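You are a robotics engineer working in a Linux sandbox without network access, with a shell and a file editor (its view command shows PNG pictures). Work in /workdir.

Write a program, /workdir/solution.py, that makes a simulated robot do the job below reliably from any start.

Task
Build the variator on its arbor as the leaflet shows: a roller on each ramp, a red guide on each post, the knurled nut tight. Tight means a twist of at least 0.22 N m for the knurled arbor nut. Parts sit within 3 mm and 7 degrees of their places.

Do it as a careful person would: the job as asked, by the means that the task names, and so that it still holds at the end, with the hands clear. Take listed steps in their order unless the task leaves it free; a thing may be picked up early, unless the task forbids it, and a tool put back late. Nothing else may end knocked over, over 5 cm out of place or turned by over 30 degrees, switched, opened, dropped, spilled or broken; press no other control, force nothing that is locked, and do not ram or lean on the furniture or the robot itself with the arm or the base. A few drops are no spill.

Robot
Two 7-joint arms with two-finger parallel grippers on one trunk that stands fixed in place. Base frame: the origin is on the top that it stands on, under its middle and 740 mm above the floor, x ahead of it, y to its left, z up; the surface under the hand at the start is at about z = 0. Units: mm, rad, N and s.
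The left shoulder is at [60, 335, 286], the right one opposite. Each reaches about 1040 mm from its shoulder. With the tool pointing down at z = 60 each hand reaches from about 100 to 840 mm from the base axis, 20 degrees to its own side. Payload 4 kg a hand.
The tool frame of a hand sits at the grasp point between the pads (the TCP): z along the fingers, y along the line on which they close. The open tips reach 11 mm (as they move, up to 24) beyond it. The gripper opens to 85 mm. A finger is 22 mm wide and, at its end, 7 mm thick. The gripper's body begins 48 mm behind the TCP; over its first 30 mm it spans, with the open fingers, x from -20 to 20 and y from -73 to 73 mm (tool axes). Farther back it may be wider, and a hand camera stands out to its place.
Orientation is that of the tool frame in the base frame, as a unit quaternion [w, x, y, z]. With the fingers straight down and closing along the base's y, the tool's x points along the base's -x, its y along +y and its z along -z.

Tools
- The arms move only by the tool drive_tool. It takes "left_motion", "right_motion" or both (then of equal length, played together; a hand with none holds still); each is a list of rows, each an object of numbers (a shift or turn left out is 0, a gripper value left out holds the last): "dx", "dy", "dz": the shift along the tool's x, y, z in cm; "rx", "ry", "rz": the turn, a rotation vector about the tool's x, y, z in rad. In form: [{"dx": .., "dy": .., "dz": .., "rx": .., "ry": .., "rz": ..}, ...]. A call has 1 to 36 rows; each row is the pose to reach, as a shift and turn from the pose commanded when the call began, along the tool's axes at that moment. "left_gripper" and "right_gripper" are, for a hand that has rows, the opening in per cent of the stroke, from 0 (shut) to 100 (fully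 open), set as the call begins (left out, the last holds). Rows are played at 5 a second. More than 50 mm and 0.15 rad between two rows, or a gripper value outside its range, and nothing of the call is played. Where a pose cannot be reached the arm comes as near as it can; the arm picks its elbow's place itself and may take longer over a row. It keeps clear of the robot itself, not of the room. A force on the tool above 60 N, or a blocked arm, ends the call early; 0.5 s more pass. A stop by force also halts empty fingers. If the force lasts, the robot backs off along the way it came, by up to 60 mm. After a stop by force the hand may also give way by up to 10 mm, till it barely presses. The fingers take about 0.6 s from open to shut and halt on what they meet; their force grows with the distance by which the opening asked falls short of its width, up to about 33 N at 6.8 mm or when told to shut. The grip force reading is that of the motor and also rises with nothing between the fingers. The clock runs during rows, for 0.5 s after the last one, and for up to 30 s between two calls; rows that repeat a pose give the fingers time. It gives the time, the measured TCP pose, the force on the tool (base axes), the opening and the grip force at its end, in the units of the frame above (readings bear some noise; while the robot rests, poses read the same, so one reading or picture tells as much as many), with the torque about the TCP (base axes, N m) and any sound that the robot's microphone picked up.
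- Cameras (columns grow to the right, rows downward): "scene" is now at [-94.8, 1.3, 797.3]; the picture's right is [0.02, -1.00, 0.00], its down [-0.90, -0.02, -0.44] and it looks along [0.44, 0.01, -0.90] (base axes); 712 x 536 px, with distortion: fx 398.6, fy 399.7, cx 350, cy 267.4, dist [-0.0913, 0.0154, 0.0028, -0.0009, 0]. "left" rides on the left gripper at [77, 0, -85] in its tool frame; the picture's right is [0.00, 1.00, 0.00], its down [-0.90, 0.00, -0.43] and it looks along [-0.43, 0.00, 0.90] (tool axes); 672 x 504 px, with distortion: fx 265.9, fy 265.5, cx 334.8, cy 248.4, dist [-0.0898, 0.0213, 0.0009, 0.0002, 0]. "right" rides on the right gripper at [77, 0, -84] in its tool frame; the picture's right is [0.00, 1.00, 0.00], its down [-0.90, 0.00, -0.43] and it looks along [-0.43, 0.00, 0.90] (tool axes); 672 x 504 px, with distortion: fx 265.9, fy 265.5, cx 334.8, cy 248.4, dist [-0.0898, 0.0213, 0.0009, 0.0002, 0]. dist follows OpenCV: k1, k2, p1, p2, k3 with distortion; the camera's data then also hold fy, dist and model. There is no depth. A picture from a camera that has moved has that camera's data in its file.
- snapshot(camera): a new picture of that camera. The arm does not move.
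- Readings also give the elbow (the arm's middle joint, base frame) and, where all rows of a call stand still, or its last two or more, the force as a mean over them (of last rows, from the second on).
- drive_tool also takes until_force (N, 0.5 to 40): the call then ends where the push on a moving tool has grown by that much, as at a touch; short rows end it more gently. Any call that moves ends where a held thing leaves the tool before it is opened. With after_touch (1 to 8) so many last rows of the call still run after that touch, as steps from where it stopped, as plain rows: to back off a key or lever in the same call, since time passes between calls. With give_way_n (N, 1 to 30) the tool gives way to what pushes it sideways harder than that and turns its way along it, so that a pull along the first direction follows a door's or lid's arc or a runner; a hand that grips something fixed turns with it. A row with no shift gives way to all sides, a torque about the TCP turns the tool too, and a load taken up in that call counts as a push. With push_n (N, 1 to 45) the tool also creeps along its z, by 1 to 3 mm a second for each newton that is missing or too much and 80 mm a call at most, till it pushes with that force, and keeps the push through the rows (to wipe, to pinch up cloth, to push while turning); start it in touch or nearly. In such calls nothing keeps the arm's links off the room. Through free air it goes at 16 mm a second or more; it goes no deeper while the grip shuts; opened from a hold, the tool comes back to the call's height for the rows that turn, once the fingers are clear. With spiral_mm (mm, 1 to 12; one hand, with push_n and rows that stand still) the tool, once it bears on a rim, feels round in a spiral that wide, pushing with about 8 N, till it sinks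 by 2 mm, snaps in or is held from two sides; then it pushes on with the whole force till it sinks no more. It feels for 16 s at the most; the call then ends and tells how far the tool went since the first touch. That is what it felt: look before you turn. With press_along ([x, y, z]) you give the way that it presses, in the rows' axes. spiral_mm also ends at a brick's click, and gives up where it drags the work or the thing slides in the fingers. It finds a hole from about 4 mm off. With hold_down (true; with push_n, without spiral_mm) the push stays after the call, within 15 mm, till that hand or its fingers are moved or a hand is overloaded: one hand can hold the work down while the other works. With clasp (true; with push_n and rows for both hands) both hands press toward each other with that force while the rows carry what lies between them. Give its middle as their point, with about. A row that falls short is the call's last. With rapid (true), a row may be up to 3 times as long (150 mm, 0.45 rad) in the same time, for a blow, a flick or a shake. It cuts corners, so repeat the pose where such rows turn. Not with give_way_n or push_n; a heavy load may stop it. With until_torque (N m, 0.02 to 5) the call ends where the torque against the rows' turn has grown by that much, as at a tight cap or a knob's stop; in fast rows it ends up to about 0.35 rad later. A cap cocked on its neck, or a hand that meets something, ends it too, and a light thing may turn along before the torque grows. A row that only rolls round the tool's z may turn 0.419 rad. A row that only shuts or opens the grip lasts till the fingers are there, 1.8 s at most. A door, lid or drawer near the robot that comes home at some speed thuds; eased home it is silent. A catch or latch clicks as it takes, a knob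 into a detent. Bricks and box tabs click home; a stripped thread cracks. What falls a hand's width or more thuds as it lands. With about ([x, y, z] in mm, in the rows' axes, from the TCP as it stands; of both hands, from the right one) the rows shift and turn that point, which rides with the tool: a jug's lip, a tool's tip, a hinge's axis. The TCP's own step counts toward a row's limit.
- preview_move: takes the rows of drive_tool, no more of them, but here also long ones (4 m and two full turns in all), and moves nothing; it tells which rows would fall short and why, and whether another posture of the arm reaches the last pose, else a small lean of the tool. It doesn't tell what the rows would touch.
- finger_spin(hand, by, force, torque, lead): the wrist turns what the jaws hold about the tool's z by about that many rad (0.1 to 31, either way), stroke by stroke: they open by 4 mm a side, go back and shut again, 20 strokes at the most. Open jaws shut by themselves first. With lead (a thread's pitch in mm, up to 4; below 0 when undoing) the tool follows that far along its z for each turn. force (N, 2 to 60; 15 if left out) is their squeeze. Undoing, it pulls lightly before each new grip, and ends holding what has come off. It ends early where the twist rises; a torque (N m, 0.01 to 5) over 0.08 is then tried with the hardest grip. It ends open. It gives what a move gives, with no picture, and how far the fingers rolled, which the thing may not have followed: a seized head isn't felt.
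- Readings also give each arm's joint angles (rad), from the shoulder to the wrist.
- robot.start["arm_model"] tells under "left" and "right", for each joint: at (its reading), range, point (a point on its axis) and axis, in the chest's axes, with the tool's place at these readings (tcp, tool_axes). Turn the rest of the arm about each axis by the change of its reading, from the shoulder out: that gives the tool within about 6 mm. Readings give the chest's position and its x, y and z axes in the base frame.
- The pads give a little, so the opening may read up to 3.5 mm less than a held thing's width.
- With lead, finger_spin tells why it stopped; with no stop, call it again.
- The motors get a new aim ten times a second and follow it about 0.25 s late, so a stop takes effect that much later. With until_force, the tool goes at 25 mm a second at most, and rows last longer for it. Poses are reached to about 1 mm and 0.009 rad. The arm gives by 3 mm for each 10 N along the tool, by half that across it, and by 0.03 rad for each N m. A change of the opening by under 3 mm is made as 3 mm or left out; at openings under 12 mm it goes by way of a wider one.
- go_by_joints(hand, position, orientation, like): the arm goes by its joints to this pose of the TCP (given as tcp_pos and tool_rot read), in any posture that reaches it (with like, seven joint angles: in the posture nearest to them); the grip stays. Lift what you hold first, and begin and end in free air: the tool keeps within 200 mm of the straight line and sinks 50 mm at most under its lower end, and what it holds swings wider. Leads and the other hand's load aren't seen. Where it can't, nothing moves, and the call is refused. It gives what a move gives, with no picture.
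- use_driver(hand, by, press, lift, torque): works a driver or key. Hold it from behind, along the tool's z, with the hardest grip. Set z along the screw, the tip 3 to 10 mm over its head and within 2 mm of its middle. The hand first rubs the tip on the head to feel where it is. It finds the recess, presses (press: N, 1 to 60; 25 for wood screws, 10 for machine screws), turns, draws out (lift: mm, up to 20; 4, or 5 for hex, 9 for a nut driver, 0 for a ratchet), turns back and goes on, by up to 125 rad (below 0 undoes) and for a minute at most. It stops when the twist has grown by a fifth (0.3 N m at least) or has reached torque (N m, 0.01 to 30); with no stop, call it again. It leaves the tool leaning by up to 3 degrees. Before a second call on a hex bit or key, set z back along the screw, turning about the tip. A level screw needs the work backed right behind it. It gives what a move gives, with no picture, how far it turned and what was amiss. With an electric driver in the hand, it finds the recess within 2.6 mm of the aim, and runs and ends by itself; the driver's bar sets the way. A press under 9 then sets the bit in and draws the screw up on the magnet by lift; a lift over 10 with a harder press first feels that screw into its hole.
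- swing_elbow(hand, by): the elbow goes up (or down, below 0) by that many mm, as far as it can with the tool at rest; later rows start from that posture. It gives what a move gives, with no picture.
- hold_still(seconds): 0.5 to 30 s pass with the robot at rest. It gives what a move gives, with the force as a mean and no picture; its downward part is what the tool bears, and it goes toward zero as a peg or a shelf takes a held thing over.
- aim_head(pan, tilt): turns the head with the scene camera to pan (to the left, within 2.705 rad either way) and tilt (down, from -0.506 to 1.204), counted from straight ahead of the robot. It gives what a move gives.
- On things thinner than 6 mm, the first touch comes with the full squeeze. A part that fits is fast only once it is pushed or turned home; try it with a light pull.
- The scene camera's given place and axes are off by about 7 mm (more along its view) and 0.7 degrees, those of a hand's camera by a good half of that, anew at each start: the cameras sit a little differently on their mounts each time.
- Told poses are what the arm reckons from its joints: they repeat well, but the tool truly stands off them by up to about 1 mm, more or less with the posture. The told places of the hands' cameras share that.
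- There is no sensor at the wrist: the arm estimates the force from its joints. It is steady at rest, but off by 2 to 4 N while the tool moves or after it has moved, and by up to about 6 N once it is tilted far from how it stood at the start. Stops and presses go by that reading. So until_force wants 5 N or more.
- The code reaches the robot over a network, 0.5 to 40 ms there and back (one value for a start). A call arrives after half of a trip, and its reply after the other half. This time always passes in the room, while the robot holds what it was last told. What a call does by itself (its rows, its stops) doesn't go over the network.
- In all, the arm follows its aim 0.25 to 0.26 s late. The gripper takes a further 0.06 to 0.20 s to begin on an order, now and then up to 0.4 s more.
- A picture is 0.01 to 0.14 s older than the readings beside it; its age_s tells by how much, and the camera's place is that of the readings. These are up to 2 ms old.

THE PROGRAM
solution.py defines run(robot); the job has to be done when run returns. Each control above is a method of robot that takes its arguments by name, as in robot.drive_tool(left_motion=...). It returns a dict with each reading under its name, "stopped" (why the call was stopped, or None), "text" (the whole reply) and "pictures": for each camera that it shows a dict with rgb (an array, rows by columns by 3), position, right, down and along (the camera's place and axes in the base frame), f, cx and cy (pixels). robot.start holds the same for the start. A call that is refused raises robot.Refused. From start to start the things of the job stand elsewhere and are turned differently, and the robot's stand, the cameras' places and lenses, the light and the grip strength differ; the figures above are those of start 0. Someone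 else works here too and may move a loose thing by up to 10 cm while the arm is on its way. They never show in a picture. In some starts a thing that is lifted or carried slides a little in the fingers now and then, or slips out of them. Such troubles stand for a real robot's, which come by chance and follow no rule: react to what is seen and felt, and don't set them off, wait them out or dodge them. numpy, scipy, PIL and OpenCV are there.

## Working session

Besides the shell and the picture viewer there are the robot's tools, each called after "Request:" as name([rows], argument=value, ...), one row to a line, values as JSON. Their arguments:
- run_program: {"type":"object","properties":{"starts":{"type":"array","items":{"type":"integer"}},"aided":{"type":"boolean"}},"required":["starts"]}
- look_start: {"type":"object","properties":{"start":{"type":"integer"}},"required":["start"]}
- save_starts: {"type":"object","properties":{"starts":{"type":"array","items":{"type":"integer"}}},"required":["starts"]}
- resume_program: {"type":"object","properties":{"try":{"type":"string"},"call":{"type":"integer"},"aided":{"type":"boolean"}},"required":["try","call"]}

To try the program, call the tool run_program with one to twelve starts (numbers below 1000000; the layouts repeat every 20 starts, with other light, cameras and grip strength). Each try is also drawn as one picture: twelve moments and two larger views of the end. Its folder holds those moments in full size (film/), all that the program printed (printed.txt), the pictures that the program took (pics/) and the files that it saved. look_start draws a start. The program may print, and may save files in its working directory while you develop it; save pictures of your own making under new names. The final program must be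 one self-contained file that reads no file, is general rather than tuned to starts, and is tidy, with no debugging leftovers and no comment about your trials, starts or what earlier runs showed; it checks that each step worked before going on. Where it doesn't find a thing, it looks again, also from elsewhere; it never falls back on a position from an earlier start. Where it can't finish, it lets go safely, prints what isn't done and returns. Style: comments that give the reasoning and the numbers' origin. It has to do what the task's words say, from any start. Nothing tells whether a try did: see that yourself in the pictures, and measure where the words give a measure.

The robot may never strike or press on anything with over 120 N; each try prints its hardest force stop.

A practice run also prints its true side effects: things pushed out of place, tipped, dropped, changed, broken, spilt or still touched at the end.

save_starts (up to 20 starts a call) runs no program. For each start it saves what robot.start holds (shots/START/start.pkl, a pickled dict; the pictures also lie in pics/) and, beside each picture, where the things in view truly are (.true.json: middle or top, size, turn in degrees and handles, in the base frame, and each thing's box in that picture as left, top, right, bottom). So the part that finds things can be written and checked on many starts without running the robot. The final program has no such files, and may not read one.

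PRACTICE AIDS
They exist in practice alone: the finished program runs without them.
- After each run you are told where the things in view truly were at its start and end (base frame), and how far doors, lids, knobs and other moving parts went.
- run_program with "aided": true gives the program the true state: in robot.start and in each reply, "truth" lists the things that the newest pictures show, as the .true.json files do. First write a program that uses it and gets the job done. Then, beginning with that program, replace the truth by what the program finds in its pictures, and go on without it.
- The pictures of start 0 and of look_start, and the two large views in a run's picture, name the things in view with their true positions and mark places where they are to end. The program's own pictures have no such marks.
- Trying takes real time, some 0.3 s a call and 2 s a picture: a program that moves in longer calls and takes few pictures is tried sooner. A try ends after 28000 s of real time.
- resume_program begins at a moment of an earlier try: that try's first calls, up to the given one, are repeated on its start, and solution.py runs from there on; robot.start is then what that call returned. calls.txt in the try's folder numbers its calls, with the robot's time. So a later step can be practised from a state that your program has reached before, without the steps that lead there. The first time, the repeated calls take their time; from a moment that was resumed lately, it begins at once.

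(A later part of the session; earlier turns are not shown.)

```bash
cd /workdir && cat src/30_vision.py src/40_arm.py
```

```text
# ---------------------------------------------------------------- pictures

class View:
    """One picture, with the camera's pose and what of the hand stands in its way."""

    def __init__(self, picture, fix=np.eye(4), hand=()):
        u, _, v = np.linalg.svd(np.array([picture[k] for k in ("right", "down", "along")], float).T)
        self.told = pose(picture["position"], u @ v)
        self.pose = self.told @ fix
        self.focal = np.array([picture["f"], picture.get("fy", picture["f"])])
        self.middle = np.array([picture["cx"], picture["cy"]])
        self.lens = picture.get("dist", np.zeros(5))
        self.rgb = np.asarray(picture["rgb"], np.uint8)
        self.hand = list(hand)
        # The grain: what is left of the brightness after taking off its local mean.
        grey = self.rgb.mean(2, dtype=np.float32)
        self.grain = 1.5 * float(np.median(np.abs(grey - cv2.blur(grey, (3, 3))))) + 0.3
        self._cache = {}

    @property
    def eye(self):
        return self.pose[:3, 3]

    def project(self, points):
        """Pixels of points; those that are far out of view go to (-99, -99)."""
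        c = (points - self.eye) @ self.pose[:3, :3]
        depth = np.maximum(c[..., 2], 1e-3)
        x, y = c[..., 0] / depth, c[..., 1] / depth
        k1, k2, p1, p2, k3 = self.lens
        r2 = np.minimum(x * x + y * y, 4.0)
        scale = 1 + r2 * (k1 + r2 * (k2 + r2 * k3))
        flat = np.stack([x * scale + 2 * p1 * x * y + p2 * (r2 + 2 * x * x),
                         y * scale + 2 * p2 * x * y + p1 * (r2 + 2 * y * y)], -1)
        return np.where((r2 < 4.0)[..., None], flat * self.focal + self.middle, -99.0)

    def ray(self, pixel):
        flat = (np.reshape(pixel, (1, 1, 2)) - self.middle) / self.focal
        return unit(self.pose[:3, :3] @ [*cv2.undistortPoints(flat, np.eye(3), np.array(self.lens, float))[0, 0], 1])

    def onto(self, pixel, height):
        """Where a pixel's ray meets a level plane."""
        ray = self.ray(pixel)
        return self.eye + ray * (height - self.eye[2]) / ray[2]

    def within(self, pixels, border=4):
        return ((pixels > border) & (pixels < np.array(self.rgb.shape[1::-1]) - 1 - border)).all(-1)

    def sees(self, points, others=()):
        """Which points are in the picture and behind neither the hand nor the (shape, pose) others."""
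        seen = self.within(self.project(points))
        for things, grow in ((self.hand, 0.6), (others, -0.3)):
            for shape, T in things:
                back = inverse(T)
                seen &= ~shape.hides(apply(back, points), apply(back, self.eye), grow)
        return seen

    def layer(self, name, *args):
        """A derived picture, made once."""
        if (name, args) not in self._cache:
            self._cache[name, args] = getattr(self, "_" + name)(*args)
        return self._cache[name, args]

    def _smooth(self):
        return cv2.GaussianBlur(self.rgb.astype(np.float32), (0, 0), 0.6)

    def _colour(self, name):
        """How surely each pixel has this colour, 0 to 1. Ratios of channels hold in light and shade.

        The limits for red and yellow lie halfway between those parts and the wood. The blue is
        so dull that a colour cast can mimic it, so it counts from the picture's usual colour."""
        red, green, blue = np.log(self.layer("smooth") + 8).transpose(2, 0, 1)
        excess = {"red": red - green - 0.43, "yellow": green - blue - 0.52,
                  "blue": blue - green - np.median(blue - green) - 0.22}[name]
        return np.clip(0.5 + excess / 0.2, 0, 1)

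    def _field(self, blur):
        """Each pixel's edge direction as a vector of twice its angle, of length up to 1.

        Metal shows brighter or darker than its ground from view to view, so only an edge's
        direction is used, not its sign; changes as weak as the grain fade out."""
        smooth = self.layer("smooth")
        gx, gy = cv2.Scharr(smooth, -1, 1, 0) / 32, cv2.Scharr(smooth, -1, 0, 1) / 32
        field = np.dstack([(gx * gx - gy * gy).sum(2), (2 * gx * gy).sum(2)])
        field /= ((gx * gx + gy * gy).sum(2) + (3 + 1.5 * self.grain) ** 2)[..., None]
        return cv2.GaussianBlur(field, (0, 0), blur) if blur else field

    def _clutter(self):
        """High where edges run in many directions, as on any part; straight edges and wood grain cancel."""
        field = self.layer("field", 0)
        return (cv2.GaussianBlur(np.linalg.norm(field, axis=2), (0, 0), 6)
                - np.linalg.norm(cv2.GaussianBlur(field, (0, 0), 6), axis=2))


def sample(image, pixels, how=cv2.INTER_LINEAR):
    """Values of a picture at an (n, m, 2) array of pixels."""
    return cv2.remap(image, np.asarray(pixels, np.float32), None, how)


def visible_edges(shape, T, view, others=()):
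    """The shape's edge samples that the view shows: points, their pixels, and the normals there."""
    eye = apply(inverse(T), view.eye)
    own, tangents = shape.edges(eye)
    free = ~shape.hides(own, eye, -0.25)
    points, tangents = apply(T, own[free]), tangents[free] @ T[:3, :3].T
    # An edge that points nearly at the camera has no usable direction in the picture.
    keep = view.sees(points, others) & (np.abs((unit(points - view.eye) * tangents).sum(1)) < 0.94)
    points, tangents = points[keep], tangents[keep]
    pixels = view.project(points)
    return points, pixels, unit(view.project(points + 0.1 * tangents) - pixels)[:, ::-1] * [1, -1]


def agreement(view, pixels, normals, blur):
    """How well the picture's edges at (n, m, 2) pixels run across the m normals: -1 to 1."""
    x, y = normals.astype(np.float32).T
    field = sample(view.layer("field", blur), pixels)
    return field[..., 0] * (x * x - y * y) + field[..., 1] * (2 * x * y)


def match(shape, T, views, others=()):
    """Share of the shape's edges that the views show in their places: about 0 to 1.

    The worse direction in each picture counts, so that one long edge of the board, say, makes no match."""
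    total, count = 0.0, 20
    for view in views:
        _, pixels, normals = visible_edges(shape, T, view, others)
        found = agreement(view, pixels[None], normals, 0)[0] if len(pixels) else np.zeros(0)
        shown, due = normals.T * found @ normals, normals.T @ normals + 2 * np.eye(2)
        total += len(pixels) * (0.7 * eigvalsh(shown, due)[0] + 0.3 * np.trace(shown) / np.trace(due))
        count += len(pixels)
    return total / count


def search(shape, poses, offsets, views, blur, others=()):
    """For each pose its best shift among the offsets: a list of (score, pose), best first."""
    middle = np.mean([T[:3, 3] for T in poses], axis=0)
    moves = [(view.project(middle + offsets) - view.project(middle))[:, None].astype(np.float32) for view in views]
    results = []
    for T in poses:
        total, count = np.zeros(len(offsets)), 10
        for view, move in zip(views, moves):
            _, pixels, normals = visible_edges(shape, T, view, others)
            if len(pixels):
                every = 1 + len(pixels) // 70
                total += every * agreement(view, pixels[::every].astype(np.float32) + move,
                                           normals[::every], blur).sum(1)
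                count += len(pixels)
        best = total.argmax()
        results.append((total[best] / count, shift(*offsets[best]) @ T))
    return sorted(results, key=lambda r: -r[0])


def edge_offsets(view, pixels, normals, reach):
    """From each pixel along its normal: the way to the likeliest edge, and its weight (0 to 1)."""
    along = steps(reach + 1.5, 0.5)
    line = sample(view.layer("smooth"), pixels[:, None] + along[:, None] * normals[:, None],
                  cv2.INTER_CUBIC)
    slope = np.linalg.norm(line[:, 2:] - line[:, :-2], axis=2)
    before, at, after = slope[:, :-2], slope[:, 1:-1], slope[:, 2:]
    along = along[2:-2]
    merit = np.sqrt(at) * np.exp(-(along / reach) ** 2) * ((at >= before) & (at > after))
    pick = np.arange(len(pixels)), merit.argmax(1)
    before, at, after = before[pick], at[pick], after[pick]
    fine = 0.25 * (after - before) / np.maximum(2 * at - before - after, 1e-6)
    weight = (merit[pick] > 0) * at ** 2 / (at ** 2 + (8 + 3 * view.grain) ** 2)
    return along[pick[1]] + np.clip(fine, -0.25, 0.25), weight


def edge_equations(shape, T, view, reach, others=()):
    """Linear equations for a small motion of the shape (shift, turn about its origin; base axes).

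    Gives rows, the offsets in pixels that they should make, and weights in which stray edges
    count little."""
    points, pixels, normals = visible_edges(shape, T, view, others)
    if not len(points):
        return np.zeros((0, 6)), np.zeros(0), np.zeros(0)
    offsets, weights = edge_offsets(view, pixels, normals, reach)
    pull = np.stack([((view.project(points + 0.1 * e) - pixels) * normals).sum(1) * 10
                     for e in np.eye(3)], 1)
    rows = np.hstack([pull, np.cross(points - T[:3, 3], pull)])
    return rows, offsets, weights / (1 + (offsets / (0.45 * reach)) ** 2)


def fit(shape, T, views, slack, reach=3.0, others=(), axes=np.eye(3)):
    """Draw the shape onto the pictures' edges, starting up to reach pixels off.

    slack: how far it is expected to be off, as three shifts and three turns along axes."""
    basis = np.kron(np.eye(2), axes) * np.asarray(slack, float)
    moved = np.zeros(6)
    for now in np.r_[np.geomspace(reach, 1.5, 4), 1.5, 1.5]:
        rows, offsets, weights = map(np.concatenate, zip(
            *(edge_equations(shape, T, view, now, others) for view in views)))
        rows = rows @ basis
        # Neighbouring samples err together, so each counts as a measure good to one pixel.
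        step = np.linalg.solve(rows.T * weights @ rows + np.eye(6), rows.T @ (weights * offsets) - moved)
        moved += step
        step = basis @ step
        T = pose(T[:3, 3] + step[:3], pose(turn=step[3:])[:3, :3] @ T[:3, :3])
    return T


# ---------------------------------------------------------------- the arms

class Miss(Exception):
    """A step did not work; the work is looked at anew and the step is tried again."""


UPPER_ARM, FOREARM, WRIST = 420.8, 314.4, 309.5     # link lengths, from the arm model's joints
ROW_MM, ROW_RAD = 40.0, 0.125                       # a little under the limits of a row


def blend(A, B, share):
    """The pose that lies this share of the way from A to B."""
    return pose(A[:3, 3] + share * (B[:3, 3] - A[:3, 3]),
                pose(turn=share * rotvec(B @ inverse(A)))[:3, :3] @ A[:3, :3])


def differ(A, B):
    """Distance and angle between two poses."""
    return np.linalg.norm(A[:3, 3] - B[:3, 3]), np.linalg.norm(rotvec(B @ inverse(A)))


class Arm:
    """One arm with its gripper and camera."""

    def __init__(self, robot, name):
        self.robot, self.name = robot, name
        foot, shoulder = robot.start["arm_model"][name]["point"][:2]
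        self.shoulder = np.array([foot[0], foot[1], shoulder[2]]) + robot.start["chest position"]
        self.side = np.sign(self.shoulder[1])
        self.fix = np.eye(4)        # from the camera's told pose to its true one
        self.load = None            # the part in the fingers
        self.grip = None            # the tool's pose in that part's axes
        self.span = None            # the part's width between the pads
        self.read(robot.start)

    def read(self, reply):
        w, *xyz = reply[self.name + "_tool_rot"]
        self.tcp = pose(reply[self.name + "_tcp_pos"], Rotation.from_quat([*xyz, w]).as_matrix())
        self.aim = self.tcp         # the commanded pose, which rows count from
        self.width = reply[self.name + "_width"]
        self.force = np.array(reply[self.name + "_force"])
        return reply

    def holding(self):
        """Whether the jaws stand at the load's width; the pads give by up to 3.5 mm."""
        return -4 < self.width - self.span < 2

    def look(self):
        hand = [(fingers(int(round(self.width))), self.tcp)]
        return View(self.robot.snapshot(camera=self.name)["pictures"][self.name], self.fix, hand)

    # -- reach

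    def strain(self, T):
        """How awkward each of an array of tool poses is; infinite where it is out of reach.

        The joints are worked out for an elbow that stays up. Where they near their ends the arm
        swings its elbow low instead, and nothing keeps that off the table."""
        z, y = T[:, :3, 2], T[:, :3, 1]
        wrist = T[:, :3, 3] - WRIST * z - self.shoulder
        span, along = np.linalg.norm(wrist, axis=1), unit(wrist)
        level = unit(np.cross(UP, along))
        dip = np.arccos(np.clip((FOREARM ** 2 + span ** 2 - UPPER_ARM ** 2) / (2 * FOREARM * span), -1, 1))
        fore = along * np.cos(dip)[:, None] - np.cross(along, level) * np.sin(dip)[:, None]
        hinge = unit(np.cross(fore, z))
        bend = np.arccos(np.clip((fore * z).sum(1), -1, 1))
        twist = np.arccos(np.clip((level * hinge).sum(1), -1, 1))
        roll = np.arccos(np.clip(-(hinge * y).sum(1), -1, 1))
        inward = -self.side * np.arctan2(wrist[:, 1], wrist[:, 0])
        # Each is a share of its range: 0 in the middle, 1 at either end.
        shares = np.abs([(span - 490) / 230, (bend - 1.07) / 0.88, twist / 1.9, roll / 2.45,
                         (inward - 0.1) / 1.5, np.minimum(np.hypot(*wrist[:, :2].T) - 400, 0) / 190])
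        return np.where(shares.max(0) < 1, (shares ** 6).sum(0) + 0.1 * shares[3] ** 2, np.inf)

    def facing(self, point, roll=0.0, lean=(0.0, 0.0)):
        """Tool pose at a point. Roll and lean count from the arm's own direction to that point."""
        return (pose(point) @ spin(z=heading(point - self.shoulder)) @ spin(*lean)
                @ OUTWARD @ spin(z=roll))

    def polar(self, T):
        """A pose as the wrist's bearing and distance, the TCP's height, the lean and the roll.

        Paths that are even in these go round the arm's foot and never wind up the last joint."""
        wrist = T[:3, 3] - WRIST * T[:3, 2] - self.shoulder
        R = spin(z=-heading(wrist)) @ T
        lean = unit(np.cross(-UP, R[:3, 2])) * slant(-R[:3, 2])
        roll = heading((OUTWARD @ spin(*-lean) @ R)[:3, 0])
        return np.array([heading(wrist), np.hypot(*wrist[:2]), T[2, 3], *lean[:2], roll])

    def unpolar(self, values):
        bearing, distance, height, lean_x, lean_y, roll = values
        T = spin(z=bearing) @ shift(distance) @ spin(lean_x, lean_y) @ OUTWARD @ spin(z=roll) @ shift(z=WRIST)
        return shift(*self.shoulder[:2], height - T[2, 3]) @ T

    # -- motion

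    def rows(self, poses):
        rows, turn = [], np.zeros(3)
        for S in inverse(self.aim) @ np.array(poses):
            # Past half a turn the rotation vector has to go on growing instead of flipping.
            short = rotvec(S)
            turn = min(short, short - 2 * PI * unit(short), key=lambda r: np.linalg.norm(r - turn))
            rows.append(dict(zip(("dx", "dy", "dz", "rx", "ry", "rz"), np.r_[S[:3, 3] / 10, turn].tolist())))
            if np.linalg.norm(turn) > 5.4:
                break
        return {self.name + "_motion": rows}

    def drive(self, poses, width=None, free=True, **how):
        """Play poses as rows, and tell why the call was stopped, if it was."""
        order = self.rows(poses)
        if width is not None:
            order[self.name + "_gripper"] = float(np.clip(width / 0.85, 0, 100))
        way = differ(self.aim, poses[-1])[0]
        stopped = self.read(self.robot.drive_tool(**order, **how))["stopped"]
        if not stopped:
            # The commanded pose is not told. It is reckoned along, and in free air drawn toward the
            # reading: only a little after short moves, since the joints stick by up to a millimetre.
            self.aim = blend(poses[-1], self.tcp, free * min(0.8, 0.15 + way / 300))
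        return stopped

    def follow(self, path, width=None, pace=1.0):
        """Go along path(0..1) in free air, starting and stopping gently."""
        shares = np.linspace(0, 1, 41)
        poses = [path(s) for s in shares]
        effort = np.cumsum([0] + [np.max(np.divide(differ(a, b), (ROW_MM, ROW_RAD))) / pace + 1e-6
                                  for a, b in zip(poses, poses[1:])])
        calls = int(np.ceil(effort[-1] / 20))
        count = int(effort[-1] / calls) + 3
        speed = np.minimum(np.minimum(np.arange(1, count + 1), np.arange(count, 0, -1)), 2.0)
        for call in range(calls):
            marks = (call + np.cumsum(speed) / speed.sum()) * effort[-1] / calls
            poses = [path(s) for s in np.interp(marks, effort, shares)]
            stopped = self.drive(poses, width)
            if stopped or differ(self.tcp, poses[-1])[0] > 8:
                raise Miss(f"the {self.name} arm was held up: {stopped or 'out of reach'}")

    def move(self, goal, width=None, pace=1.0):
        start = self.aim
        self.follow(lambda s: blend(start, goal, s), width, pace)

    def allowed(self, poses):
        """Whether the robot itself finds all these poses in reach and clear of its own body."""
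        return not any("fall short" in key for key in self.robot.preview_move(**self.rows(poses)))

    def feel(self, goal, force, step):
        """Go straight to goal in rows of this step; tell whether a touch ended it before."""
        while True:
            start = self.aim
            count = max(1, int(np.ceil(differ(start, goal)[0] / step)))
            poses = [blend(start, goal, (k + 1) / count) for k in range(min(count, 36))]
            stopped = self.drive(poses, free=False, until_force=force)
            if stopped or count <= 36:
                return bool(stopped)

    def jaws(self, width):
        self.drive([self.aim], width, free=False)
```

```bash
cd /workdir && cat src/50_bench.py src/60_finding.py
```

```text
# ---------------------------------------------------------------- the bench

class Part:
    def __init__(self, kind):
        self.kind = kind
        self.pose = None        # where it was last seen or put
        self.fitted = False     # seen in its seat
        self.staged = 0         # times that it was set down to be gripped anew


class Bench:
    """What is known of the work place, and the ways of the arms through it."""

    def __init__(self, robot):
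        self.arms = [Arm(robot, name) for name in ("left", "right")]
        self.active = None      # the arm that is not parked
        self.parts = [Part(kind) for kind in ORDER for _ in range(kind.count)]
        # The robot's trunk and the arms' feet.
        self.body = [(Shape().tube(0, 55, 0, 800), np.eye(4))]
        self.body += [(Shape().tube(0, 48, 0, 340), pose([*arm.shoulder[:2], 0])) for arm in self.arms]
        self.arbor = self.board = self.leaflet = None
        self.snags = []         # tool poses at which a grip failed, as on a peg or chock, which are not modelled

    def of(self, kind):
        return [part for part in self.parts if part.kind is kind]

    @property
    def floors(self):
        return [(TABLE, np.eye(4))] + [(BOARD, self.board)] * (self.board is not None)

    @property
    def screens(self):
        """The tall things that no part can lie on."""
        return self.body + [(LEAFLET, self.leaflet)] * (self.leaflet is not None)

    def solids(self, but=None):
        """(shape, pose) of all that stands on the table or the board, but for one part."""
        things = [(ARBOR, self.arbor), (CLEATS, self.arbor)]
        things += [(part.kind.shape, part.pose) for part in self.parts if part is not but]
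        return self.screens + [thing for thing in things if thing[1] is not None]

    def floor(self, points):
        """Height of what a part would lie on there: table, board, arbor base, pulley or plate."""
        heights = np.full(points.shape[:-1], self.board[2, 3])
        for (low, high, _), T in ((BOARD.boxes[0], self.board), (ARBOR.boxes[0], self.arbor)):
            p = apply(inverse(T), points)[..., :2]
            heights[((p > low[:2]) & (p < high[:2])).all(-1)] = T[2, 3] + high[2]
        for part, top in zip(self.of(PULLEY) + self.of(PLATE), (11.3, 3.5)):
            if part.fitted:
                heights[np.linalg.norm(points[..., :2] - part.pose[:2, 3], axis=-1) < 48] = part.pose[2, 3] + top
        return heights

    def room(self, points, solids, least=30.0):
        """Least distance of the points from these solids, as far as it is under least."""
        for shape, T in solids:
            own = apply(inverse(T), points)
            low, high = shape.bounds
            near = own[((own > low - least) & (own < high + least)).all(1)]
            if len(near):
                least = min(least, shape.gap(near).min())
        return least

    def freedom(self, arm, T, width):
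        """Room round the hand at a pose, and round what it holds."""
        points = hand_points(int(round(width)))
        if arm.load:
            points = np.vstack([points, apply(inverse(arm.grip), arm.load.kind.cloud)])
        return self.room(apply(T, points), self.floors + self.solids(arm.load))

    def route(self, arm, goal, width):
        """The lowest arch from the arm's pose to goal that is in reach and clear, or None."""
        a, b = arm.polar(arm.aim), arm.polar(goal)
        ends = np.array([self.freedom(arm, T, width) for T in (arm.aim, goal)])
        shares = np.linspace(0, 1, int(np.clip(np.abs((b - a) / (0.05, 20, 20, 0.1, 0.1, 0.2)).max(), 5, 35)) + 1)
        for rise, ease in grid([0, 25, 60, 110, 170], [0, 1]):
            def path(s):
                values = a + (b - a) * s * s * (3 - 2 * s)
                arch = np.sin(PI * s)
                values[2] += rise * arch
                values[1] += ease * arch * (np.clip(values[1], 380, 600) - values[1])
                return arm.unpolar(values)
            poses = np.array([path(s) for s in shares[1:]])
            # The arm lags and cuts corners, so it keeps 18 mm off things, except near the ends.
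            ways = np.linalg.norm(poses[:, None, :3, 3] - [arm.aim[:3, 3], goal[:3, 3]], axis=2)
            needs = np.minimum((ends + 0.15 * ways).min(1), 19) - 1
            if (np.isfinite(arm.strain(poses[len(poses) // 4:])).all()
                    and all(self.freedom(arm, T, width) > need for T, need in zip(poses, needs))
                    and arm.allowed(poses)):
                return path
        return None

    def travel(self, arm, goal, width=None):
        """Take an arm to goal; one arm works at a time, so the other is parked first."""
        if self.active not in (None, arm):
            self.park(self.active)
        self.active = arm
        path = self.route(arm, goal, max(arm.width, width or 0))
        if path is None:
            raise Miss(f"no clear way for the {arm.name} arm")
        arm.follow(path, width)

    def park(self, arm):
        """Out to its own side, where it is clear of the work and out of the pictures."""
        self.travel(arm, arm.facing(arm.shoulder + (250, arm.side * 250, 0)))
        self.active = None


# ---------------------------------------------------------------- the arbor and the cameras

def blobs(mask, least=4):
    """Middles of a mask's patches in pixels, the largest first."""
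    _, _, stats, middles = cv2.connectedComponentsWithStats(mask.astype(np.uint8))
    return [middles[k] for k in np.argsort(-stats[:, 4]) if k and stats[k, 4] >= least]


def find_arbor(view):
    """The arbor's pose in a picture from the head, or None. Its base is the one large blue thing."""
    best, found = 0.4, None
    for pixel in blobs(view.layer("colour", "blue") > 0.5, 300)[:8]:
        x, y, _ = view.onto(pixel, 28)
        poses = [pose((x, y, 0), (0, 0, yaw)) for yaw in steps(0.7, 0.05)]
        T = search(ARBOR, poses, grid(steps(24, 2), steps(24, 2), [0]), [view], 1.0)[0][1]
        T = fit(ARBOR, T, [view], (5, 5, 0, 0, 0, 0.05))
        score = match(ARBOR, T, [view])
        if score > best:
            best, found = score, T
    return found


def find_leaflet(view, arbor):
    """The leaflet's pose in the arbor's axes, from a picture from the head.

    That camera's told pose is rough, so the board's outline serves as the ruler."""
    board = fit(BOARD, arbor, [view], (3, 3, 15, 0.01, 0.01, 0.02), 6)
    poses = [board @ pose((x, y, 0), (0, 0, yaw))
             for x, y, yaw in grid(np.arange(120, 260, 20), steps(200, 40), steps(0.2, 0.04))]
    found = search(LEAFLET, poses, grid(steps(10, 3.3), steps(20, 4), [0]), [view], 1.5)[:8]
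    found = [fit(LEAFLET, T, [view], (10, 10, 1, 0.005, 0.01, 0.03), 4) for _, T in found]
    return inverse(board) @ max(found, key=lambda T: match(LEAFLET, T, [view]))


# Roll, lean and the arbor's place in tool axes for the views that measure a hand camera's mount.
# Rolls show its place across the tool, leans its place along it, and offsets how it is turned.
MOUNT_VIEWS = [(0.0, (0, 0), (45, 0, 150)), (0.0, (0, 0), (40, 95, 125)), (0.0, (0, 0), (40, -95, 125)),
               (0.9, (0.3, 0), (55, 0, 125)), (1.9, (0, 0), (25, 30, 135)), (0.4, (0, 0.35), (60, -30, 125)),
               (-0.9, (-0.3, 0), (55, 0, 125)), (-1.9, (0, 0), (25, -30, 135))]


def adjust(views, guesses, fix, arbor):
    """The camera's mount and the arbor's pose that agree best with all views. Corrects the views."""
    sights = []
    for view, seen in zip(views, guesses):
        for pixels in (6, 2):
            seen = fit(ARBOR, seen, [view], (10, 10, 10, 0.03, 0.03, 0.03), pixels)
        rows, _, weights = edge_equations(ARBOR, seen, view, 1.5)
        # A view errs by its edges (a pixel each) and by the arm's own pose (0.3 mm, 2 mrad).
        doubt = np.linalg.inv(rows.T * weights @ rows + 1e-3 * np.eye(6))
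        doubt += np.diag(np.repeat([0.3, 0.002], 3) ** 2)
        sights.append((view, seen, np.linalg.cholesky(np.linalg.inv(doubt)).T))

    def poses(p):
        return pose(p[:3], p[3:6]), pose(p[6:9], (0, 0, p[9]))

    def misfit(p):
        fix, arbor = poses(p)
        errors = [p[:6] / (4, 4, 6, 0.01, 0.01, 0.01), p[8:9] / 0.7]
        for view, seen, weight in sights:
            due = view.pose @ inverse(view.told @ fix) @ arbor
            errors.append(weight @ np.r_[due[:3, 3] - seen[:3, 3], rotvec(due @ inverse(seen))])
        return np.concatenate(errors)

    start = np.r_[fix[:3, 3], rotvec(fix), arbor[:3, 3], heading(arbor[:3, 0])]
    fix, arbor = poses(least_squares(misfit, start, x_scale="jac", loss="huber", f_scale=2.0).x)
    for view in views:
        view.pose = view.told @ fix
    return fix, arbor


def calibrate(bench, arm):
    """Measure a hand camera's mount and the arbor's pose together.

    The told mount is off by about 5 mm, and the guides have half a millimetre of play."""
    views, arbor = [], bench.arbor
    for roll, lean, place in MOUNT_VIEWS:
        try:
            bench.travel(arm, arm.facing(apply(arbor, (0, 0, 28)), roll, lean) @ shift(*np.negative(place)), 85)
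        except Miss:
            continue
        view = arm.look()
        near = steps(15 if views else 39, 1.5)
        score, seen = search(ARBOR, [arbor @ spin(z=yaw) for yaw in steps(0.04, 0.02)],
                             grid(near, near, [0]), [view], 1.5)[0]
        if score > 0.12:
            arm.fix, arbor = adjust(views + [view], [arbor] * len(views) + [seen], arm.fix, arbor)
            views.append(view)
    views = [view for view in views if match(ARBOR, arbor, [view]) > 0.35]
    if len(views) < 4:
        raise Miss(f"the {arm.name} camera did not see the arbor well enough")
    arm.fix, bench.arbor = adjust(views, [arbor] * len(views), arm.fix, arbor)


# ---------------------------------------------------------------- finding parts

PEG = 8.0       # some parts are laid out on pegs this high
SEEN = 0.27     # true parts match by 0.35 to 0.8, other things by under 0.2


def right_colour(kind, T, views, others):
    """Whether a part of this kind at this pose has its colour in the views, and no other."""
    core, values = apply(T, 0.6 * kind.cloud), [np.zeros((1, 2))]
    for view in views:
        pixels = view.project(core[view.sees(core, others)])[None]
        if pixels.size:
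            values.append(np.stack([sample(view.layer("colour", name), pixels)[0] for name in ("red", "yellow")], 1))
    red, yellow = np.vstack(values).mean(0)
    # Bare brass mirrors its surroundings, so the spacer does not look yellow from every side.
    return (red > 0.4) == (kind is GUIDE) and (kind is SPACER or (yellow > 0.4) == (kind is ROLLER))


def identify(bench, part, poses, views, reach, rise):
    """The best pose of a part in the views, near one of poses: up to reach beside, rise above or below.

    Gives (match, pose)."""
    kind, others = part.kind, bench.solids(part)
    spot = poses[0][:3, 3]
    pixel = min(np.linalg.norm(view.eye - spot) / view.focal[0] for view in views)      # in mm
    step = max(2 * pixel, reach / 8)
    offsets = grid(steps(reach, step), steps(reach, step), steps(rise, 1.5 * step))
    around = spot + grid(*[steps(1, 0.5)] * 3) * (kind.radius + reach)
    blocking = [(shape, T) for shape, T in others if any(
        shape.hides(apply(inverse(T), around), apply(inverse(T), view.eye), 5).any() for view in views)]
    best = 0.0, None
    for _, T in search(kind.shape, poses, offsets, views, round(0.6 * step / pixel, 1), blocking)[:6]:
        T = search(kind.shape, [T], grid(*[steps(step, step / 2)] * 3), views, 0.8, blocking)[0][1]
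        T = fit(kind.shape, T, views, (2, 2, 2, 0.1, 0.1, 0.1), 3.0, blocking)
        score = match(kind.shape, T, views, blocking)
        # A part seldom leans, so it is taken to lie flat unless that fits clearly worse.
        up = min((T[:3, :3] @ rest[2, :3] for rest in kind.rests), key=slant)
        if kind.round and slant(T[:3, 2]) > 2.5:
            up = -T[:3, 2]
        elif kind.round and abs(T[2, 2]) < 0.3:
            up = unit(UP - T[:3, 2] * T[2, 2])
        if slant(up) < 0.3:
            flat = pose(T[:3, 3], pose(turn=unit(np.cross(up, UP)) * slant(up))[:3, :3] @ T[:3, :3])
            flat = fit(kind.shape, flat, views, (2, 2, 2, 0, 0, 0.1), 2.0, blocking)
            # What it lies on, the floor or a peg, gives its height better than the pictures do.
            gap = apply(flat, kind.cloud)[:, 2].min() - bench.floor(flat[None, :3, 3])[0]
            for rest in (0, PEG):
                if abs(gap - rest) < 1.8:
                    flat = fit(kind.shape, shift(z=rest - gap) @ flat, views, (2, 2, 0.1, 0, 0, 0.1), 2.0, blocking)
            flat_score = match(kind.shape, flat, views, blocking)
            if flat_score > (0.95 if slant(up) > 0.12 else 0.8) * score:
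                score, T = max(score, flat_score) + 0.01, flat
        # It can neither sink into other things nor float higher than a peg.
        if (score > best[0] and -2.5 < bench.room(apply(T, kind.cloud), bench.floors + others) < PEG + 2.5
                and right_colour(kind, T, views, blocking)):
            best = score, kind.tidy(T)
    return best


def track_stack(bench, views):
    """Measure the fitted pulley and plate anew: they turn freely, and take rollers and guides along."""
    for kind, riders in ((PULLEY, ROLLER), (PLATE, GUIDE)):
        part = bench.of(kind)[0]
        if part.fitted:
            others = bench.solids(part)
            turned = [part.pose @ spin(z=turn) for turn in steps(0.3, 0.03)]
            T = max(turned, key=lambda T: match(kind.shape, T, views, others))
            T = fit(kind.shape, T, views, (0.5, 0.5, 0.1, 0, 0, 0.03), 3, others)
            _log('  ' + kind.name, T[:3, 3] - part.pose[:3, 3], '%.1f -> %.1f deg' % (np.degrees(heading(part.pose[:3, 0])), np.degrees(heading(T[:3, 0]))), '%.2f' % match(kind.shape, T, views, others))  #DEV
            for rider in bench.of(riders):
                if rider.fitted:
                    rider.pose = T @ inverse(part.pose) @ rider.pose
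            part.pose = T


class Survey:
    """Views from above, laid together as maps of the bench: of clutter, of red and of yellow."""

    CELL = 3.0

    def __init__(self, bench, views):
        self.bench, self.views = bench, views
        xs, ys = np.arange(0, 800, self.CELL), steps(720, self.CELL)
        self.ground = grid(xs, ys, [0]).reshape(len(xs), len(ys), 3)
        self.ground[..., 2] = bench.floor(self.ground)
        points = self.ground + 10 * UP                  # about the height of a small part's middle
        self.maps = {name: np.zeros(points.shape[:2]) for name in (None, "red", "yellow")}
        weights, self.cover = np.full(points.shape[:2], 1e-3), np.zeros(points.shape[:2])
        for view in views:
            pixels, distance = view.project(points), np.linalg.norm(points - view.eye, axis=2)
            seen = view.within(pixels) & (distance < 620)
            seen[seen] = view.sees(points[seen], bench.screens)
            seen = cv2.erode(seen.astype(np.uint8), np.ones((3, 3)))
            # Near views count most: they are sharper and look down more steeply.
            weight = seen * (300 / distance) ** 4
            weights += weight
            self.cover += seen
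            for name, total in self.maps.items():
                total += weight * sample(view.layer("colour", name) if name else view.layer("clutter"), pixels)
        for total in self.maps.values():
            total /= weights

    def sightings(self, part):
        """Where the views may show this part, apart from the known ones: (match, pose), best first."""
        kind, bench = part.kind, self.bench
        level = cv2.GaussianBlur(self.maps[kind.colour], (0, 0), 0.45 * kind.radius / self.CELL)
        peaks = (level == maximum_filter(level, 5)) & (level > (0.15 if kind.count > 1 else 0.07)) & (self.cover >= 2)
        spots = self.ground[peaks][np.argsort(-level[peaks])]
        for other in bench.parts:
            if other is not part and other.pose is not None and (not other.fitted or other.kind is kind):
                spots = spots[np.hypot(*(spots - other.pose[:3, 3]).T[:2]) > other.kind.radius]
        found = []
        for spot in spots[:4 if kind.radius > 30 else 10]:
            around = spot + grid(steps(12, 12), steps(12, 12), [12])
            views = [view for view in self.views if view.sees(around, bench.screens).mean() > 0.7]
            views = sorted(views, key=lambda view: np.linalg.norm(view.eye - spot))[:4]
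            if len(views) >= 2:
                # At the board's edge it may lie on the table or the board; on that, also on a peg.
                spot[2] = 10 if spot[2] < 20 else spot[2] + 5
                poses = [kind.lying(turn, spot) for turn in kind.turns(kind.round and not kind.colour)]
                score, T = identify(bench, part, poses, views, 9 if kind.colour else 18, 11)
                if score > 0.6 * SEEN:
                    found.append((score, T))
        return sorted(found, key=lambda r: -r[0])

    @cached_property
    def bare_spots(self):
        """Level places on the table or the board where nothing was seen, at least 55 mm apart."""
        size = np.ones((23, 23))                        # 69 mm: a small part and the fingers round it
        x, y, height = self.ground.transpose(2, 0, 1)
        bare = (cv2.dilate(height, size) == cv2.erode(height, size)) & (height < 20) & (self.cover >= 2)
        bare &= (x > 100) & (x < 600) & (np.abs(y) < 520)      # well inside the table's edges
        clutter = np.where(bare, cv2.dilate(self.maps[None], size), 1)[::3, ::3].ravel()
        chosen = []
        for spot in self.ground[::3, ::3].reshape(-1, 3)[np.argsort(clutter)[:(clutter < 0.16).sum()]]:
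            if not chosen or np.linalg.norm(chosen - spot, axis=1).min() > 55:
                chosen.append(spot)
        return chosen


# Bearings from an arm's foot (toward its own side) and distances of the views from above.
SURVEY_ROUNDS = [[(-1.2, 300), (-0.72, 430), (-0.35, 300), (0.05, 430), (0.55, 320)],
                 [(-1.35, 360), (-0.95, 500), (-0.55, 350), (-0.2, 560), (0.15, 320), (0.45, 560), (1.0, 380)]]


class Finder:
    """Looks for parts: first where they are thought to be, then round there, then everywhere."""

    def __init__(self, bench):
        self.bench = bench
        self.survey = None
        self.rounds = 0

    def overview(self, arm):
        views = []
        for bearing, distance in SURVEY_ROUNDS[self.rounds % 2]:
            point = apply(pose(arm.shoulder * (1, 1, 0), (0, 0, arm.side * bearing)), (distance, 0, 220))
            try:
                self.bench.travel(arm, arm.facing(point), 85)
            except Miss:
                continue
            views.append(arm.look())
        return views

    def take_stock(self, views):
        """Find all loose parts anew. The plainest kinds go first, and so rule out their places."""
        self.survey, self.rounds = Survey(self.bench, views), self.rounds + 1
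        for part in self.bench.parts:
            part.pose = part.pose if part.fitted else None
        for kind in (PULLEY, PLATE, GUIDE, SPACER, ROLLER, WASHER, NUT, BOSS):
            missing = [part for part in self.bench.of(kind) if not part.fitted]
            for score, T in self.survey.sightings(missing[0]) if missing else ():
                known = [part.pose for part in self.bench.of(kind) if part.pose is not None]
                if missing and score > SEEN * (0.6 if kind is GUIDE else 1) and all(apart(T, other) > kind.radius for other in known):
                    missing.pop().pose = T

    def close_ups(self, point, part, scale=1.0, avoid=None):
        """Three views of a point from different sides, by whichever arm gets there best."""
        bench, options = self.bench, []
        around, solids = point + grid(*[steps(8, 8)] * 2, [4]), bench.solids(part)
        for arm, roll, lean, far in product(bench.arms, steps(2.1, 0.7), ((0, 0), (0, 0.35), (0, 0.7), (0, -0.3)),
                                            (65, 95, 130)):
            T = arm.facing(point, roll, lean)
            poses = np.array([T @ shift(-x * scale, -y * scale, -far * scale) for x, y in ((25, 55), (75, 0), (25, -55))])
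            cost = (arm.strain(poses).max() + (arm is not bench.active) + far / 40 + 1.5 * abs(lean[1])
                    + 0.15 * abs(roll - arm.polar(arm.aim)[5]) + min(arm.strain(T[None])[0], 1.5))
            if avoid is not None:
                cost += 3 * max(0, 1.3 - differ(avoid, T)[1])
            if cost < np.inf:
                options.append((cost, arm, poses))
        rated = []
        for cost, arm, poses in sorted(options, key=lambda option: option[0]):
            if len(rated) < 12 and all(bench.freedom(arm, T, 85) > 14 for T in poses):
                hidden = np.mean([np.any([shape.hides(apply(inverse(S), around), apply(inverse(S) @ T, CAMERA), -1)
                                          for shape, S in solids], axis=0) for T in poses])
                rated.append((cost + 4 * hidden, arm, poses))
        for _, arm, poses in sorted(rated, key=lambda option: option[0])[:4]:
            views = []
            try:
                for T in sorted((poses, poses[::-1]), key=lambda order: apart(order[0], arm.aim))[0]:
                    bench.travel(arm, T, 85)
                    views.append(arm.look())
                return views
            except Miss:
                continue
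        raise Miss(f"no view of the {part.kind.name}")

    def confirm(self, part, T):
        """Look closely for a part near a pose; note where it is, and tell whether it was there."""
        kind, middle = part.kind, apply(T, part.kind.middle)
        views = self.close_ups(middle, part)
        if apart(T, self.bench.arbor) < 60:
            track_stack(self.bench, views)
        for thorough in (False, True):
            poses = [T] + [pose(middle) @ turn @ pose(-kind.middle) for turn in kind.turns(thorough)]
            score, found = identify(self.bench, part, poses, views, 14 if thorough else 6, 8 if thorough else 4)
            if score > (SEEN if thorough else 1.6 * SEEN):
                part.pose, part.match = found, score
                return True
        return False

    def locate(self, part):
        """Make sure of a part's pose, wherever it has got to."""
        last = part.pose
        if last is not None:
            if self.confirm(part, last):
                return
            print(f"The {part.kind.name} is not where it was; looking round there.")
            part.pose = None
            nearby = Survey(self.bench, self.close_ups(last[:3, 3], part, 2.2))
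            if any(self.confirm(part, T) for _, T in nearby.sightings(part)[:2]):
                return
        print(f"Looking for the {part.kind.name} all over the bench.")
        arms = sorted(self.bench.arms, key=lambda arm: arm is not self.bench.active)
        self.take_stock([view for arm in arms for view in self.overview(arm)])
        part.pose = None
        if not any(self.confirm(part, T) for _, T in self.survey.sightings(part)[:4]):
            raise Miss(f"the {part.kind.name} was not found")
```

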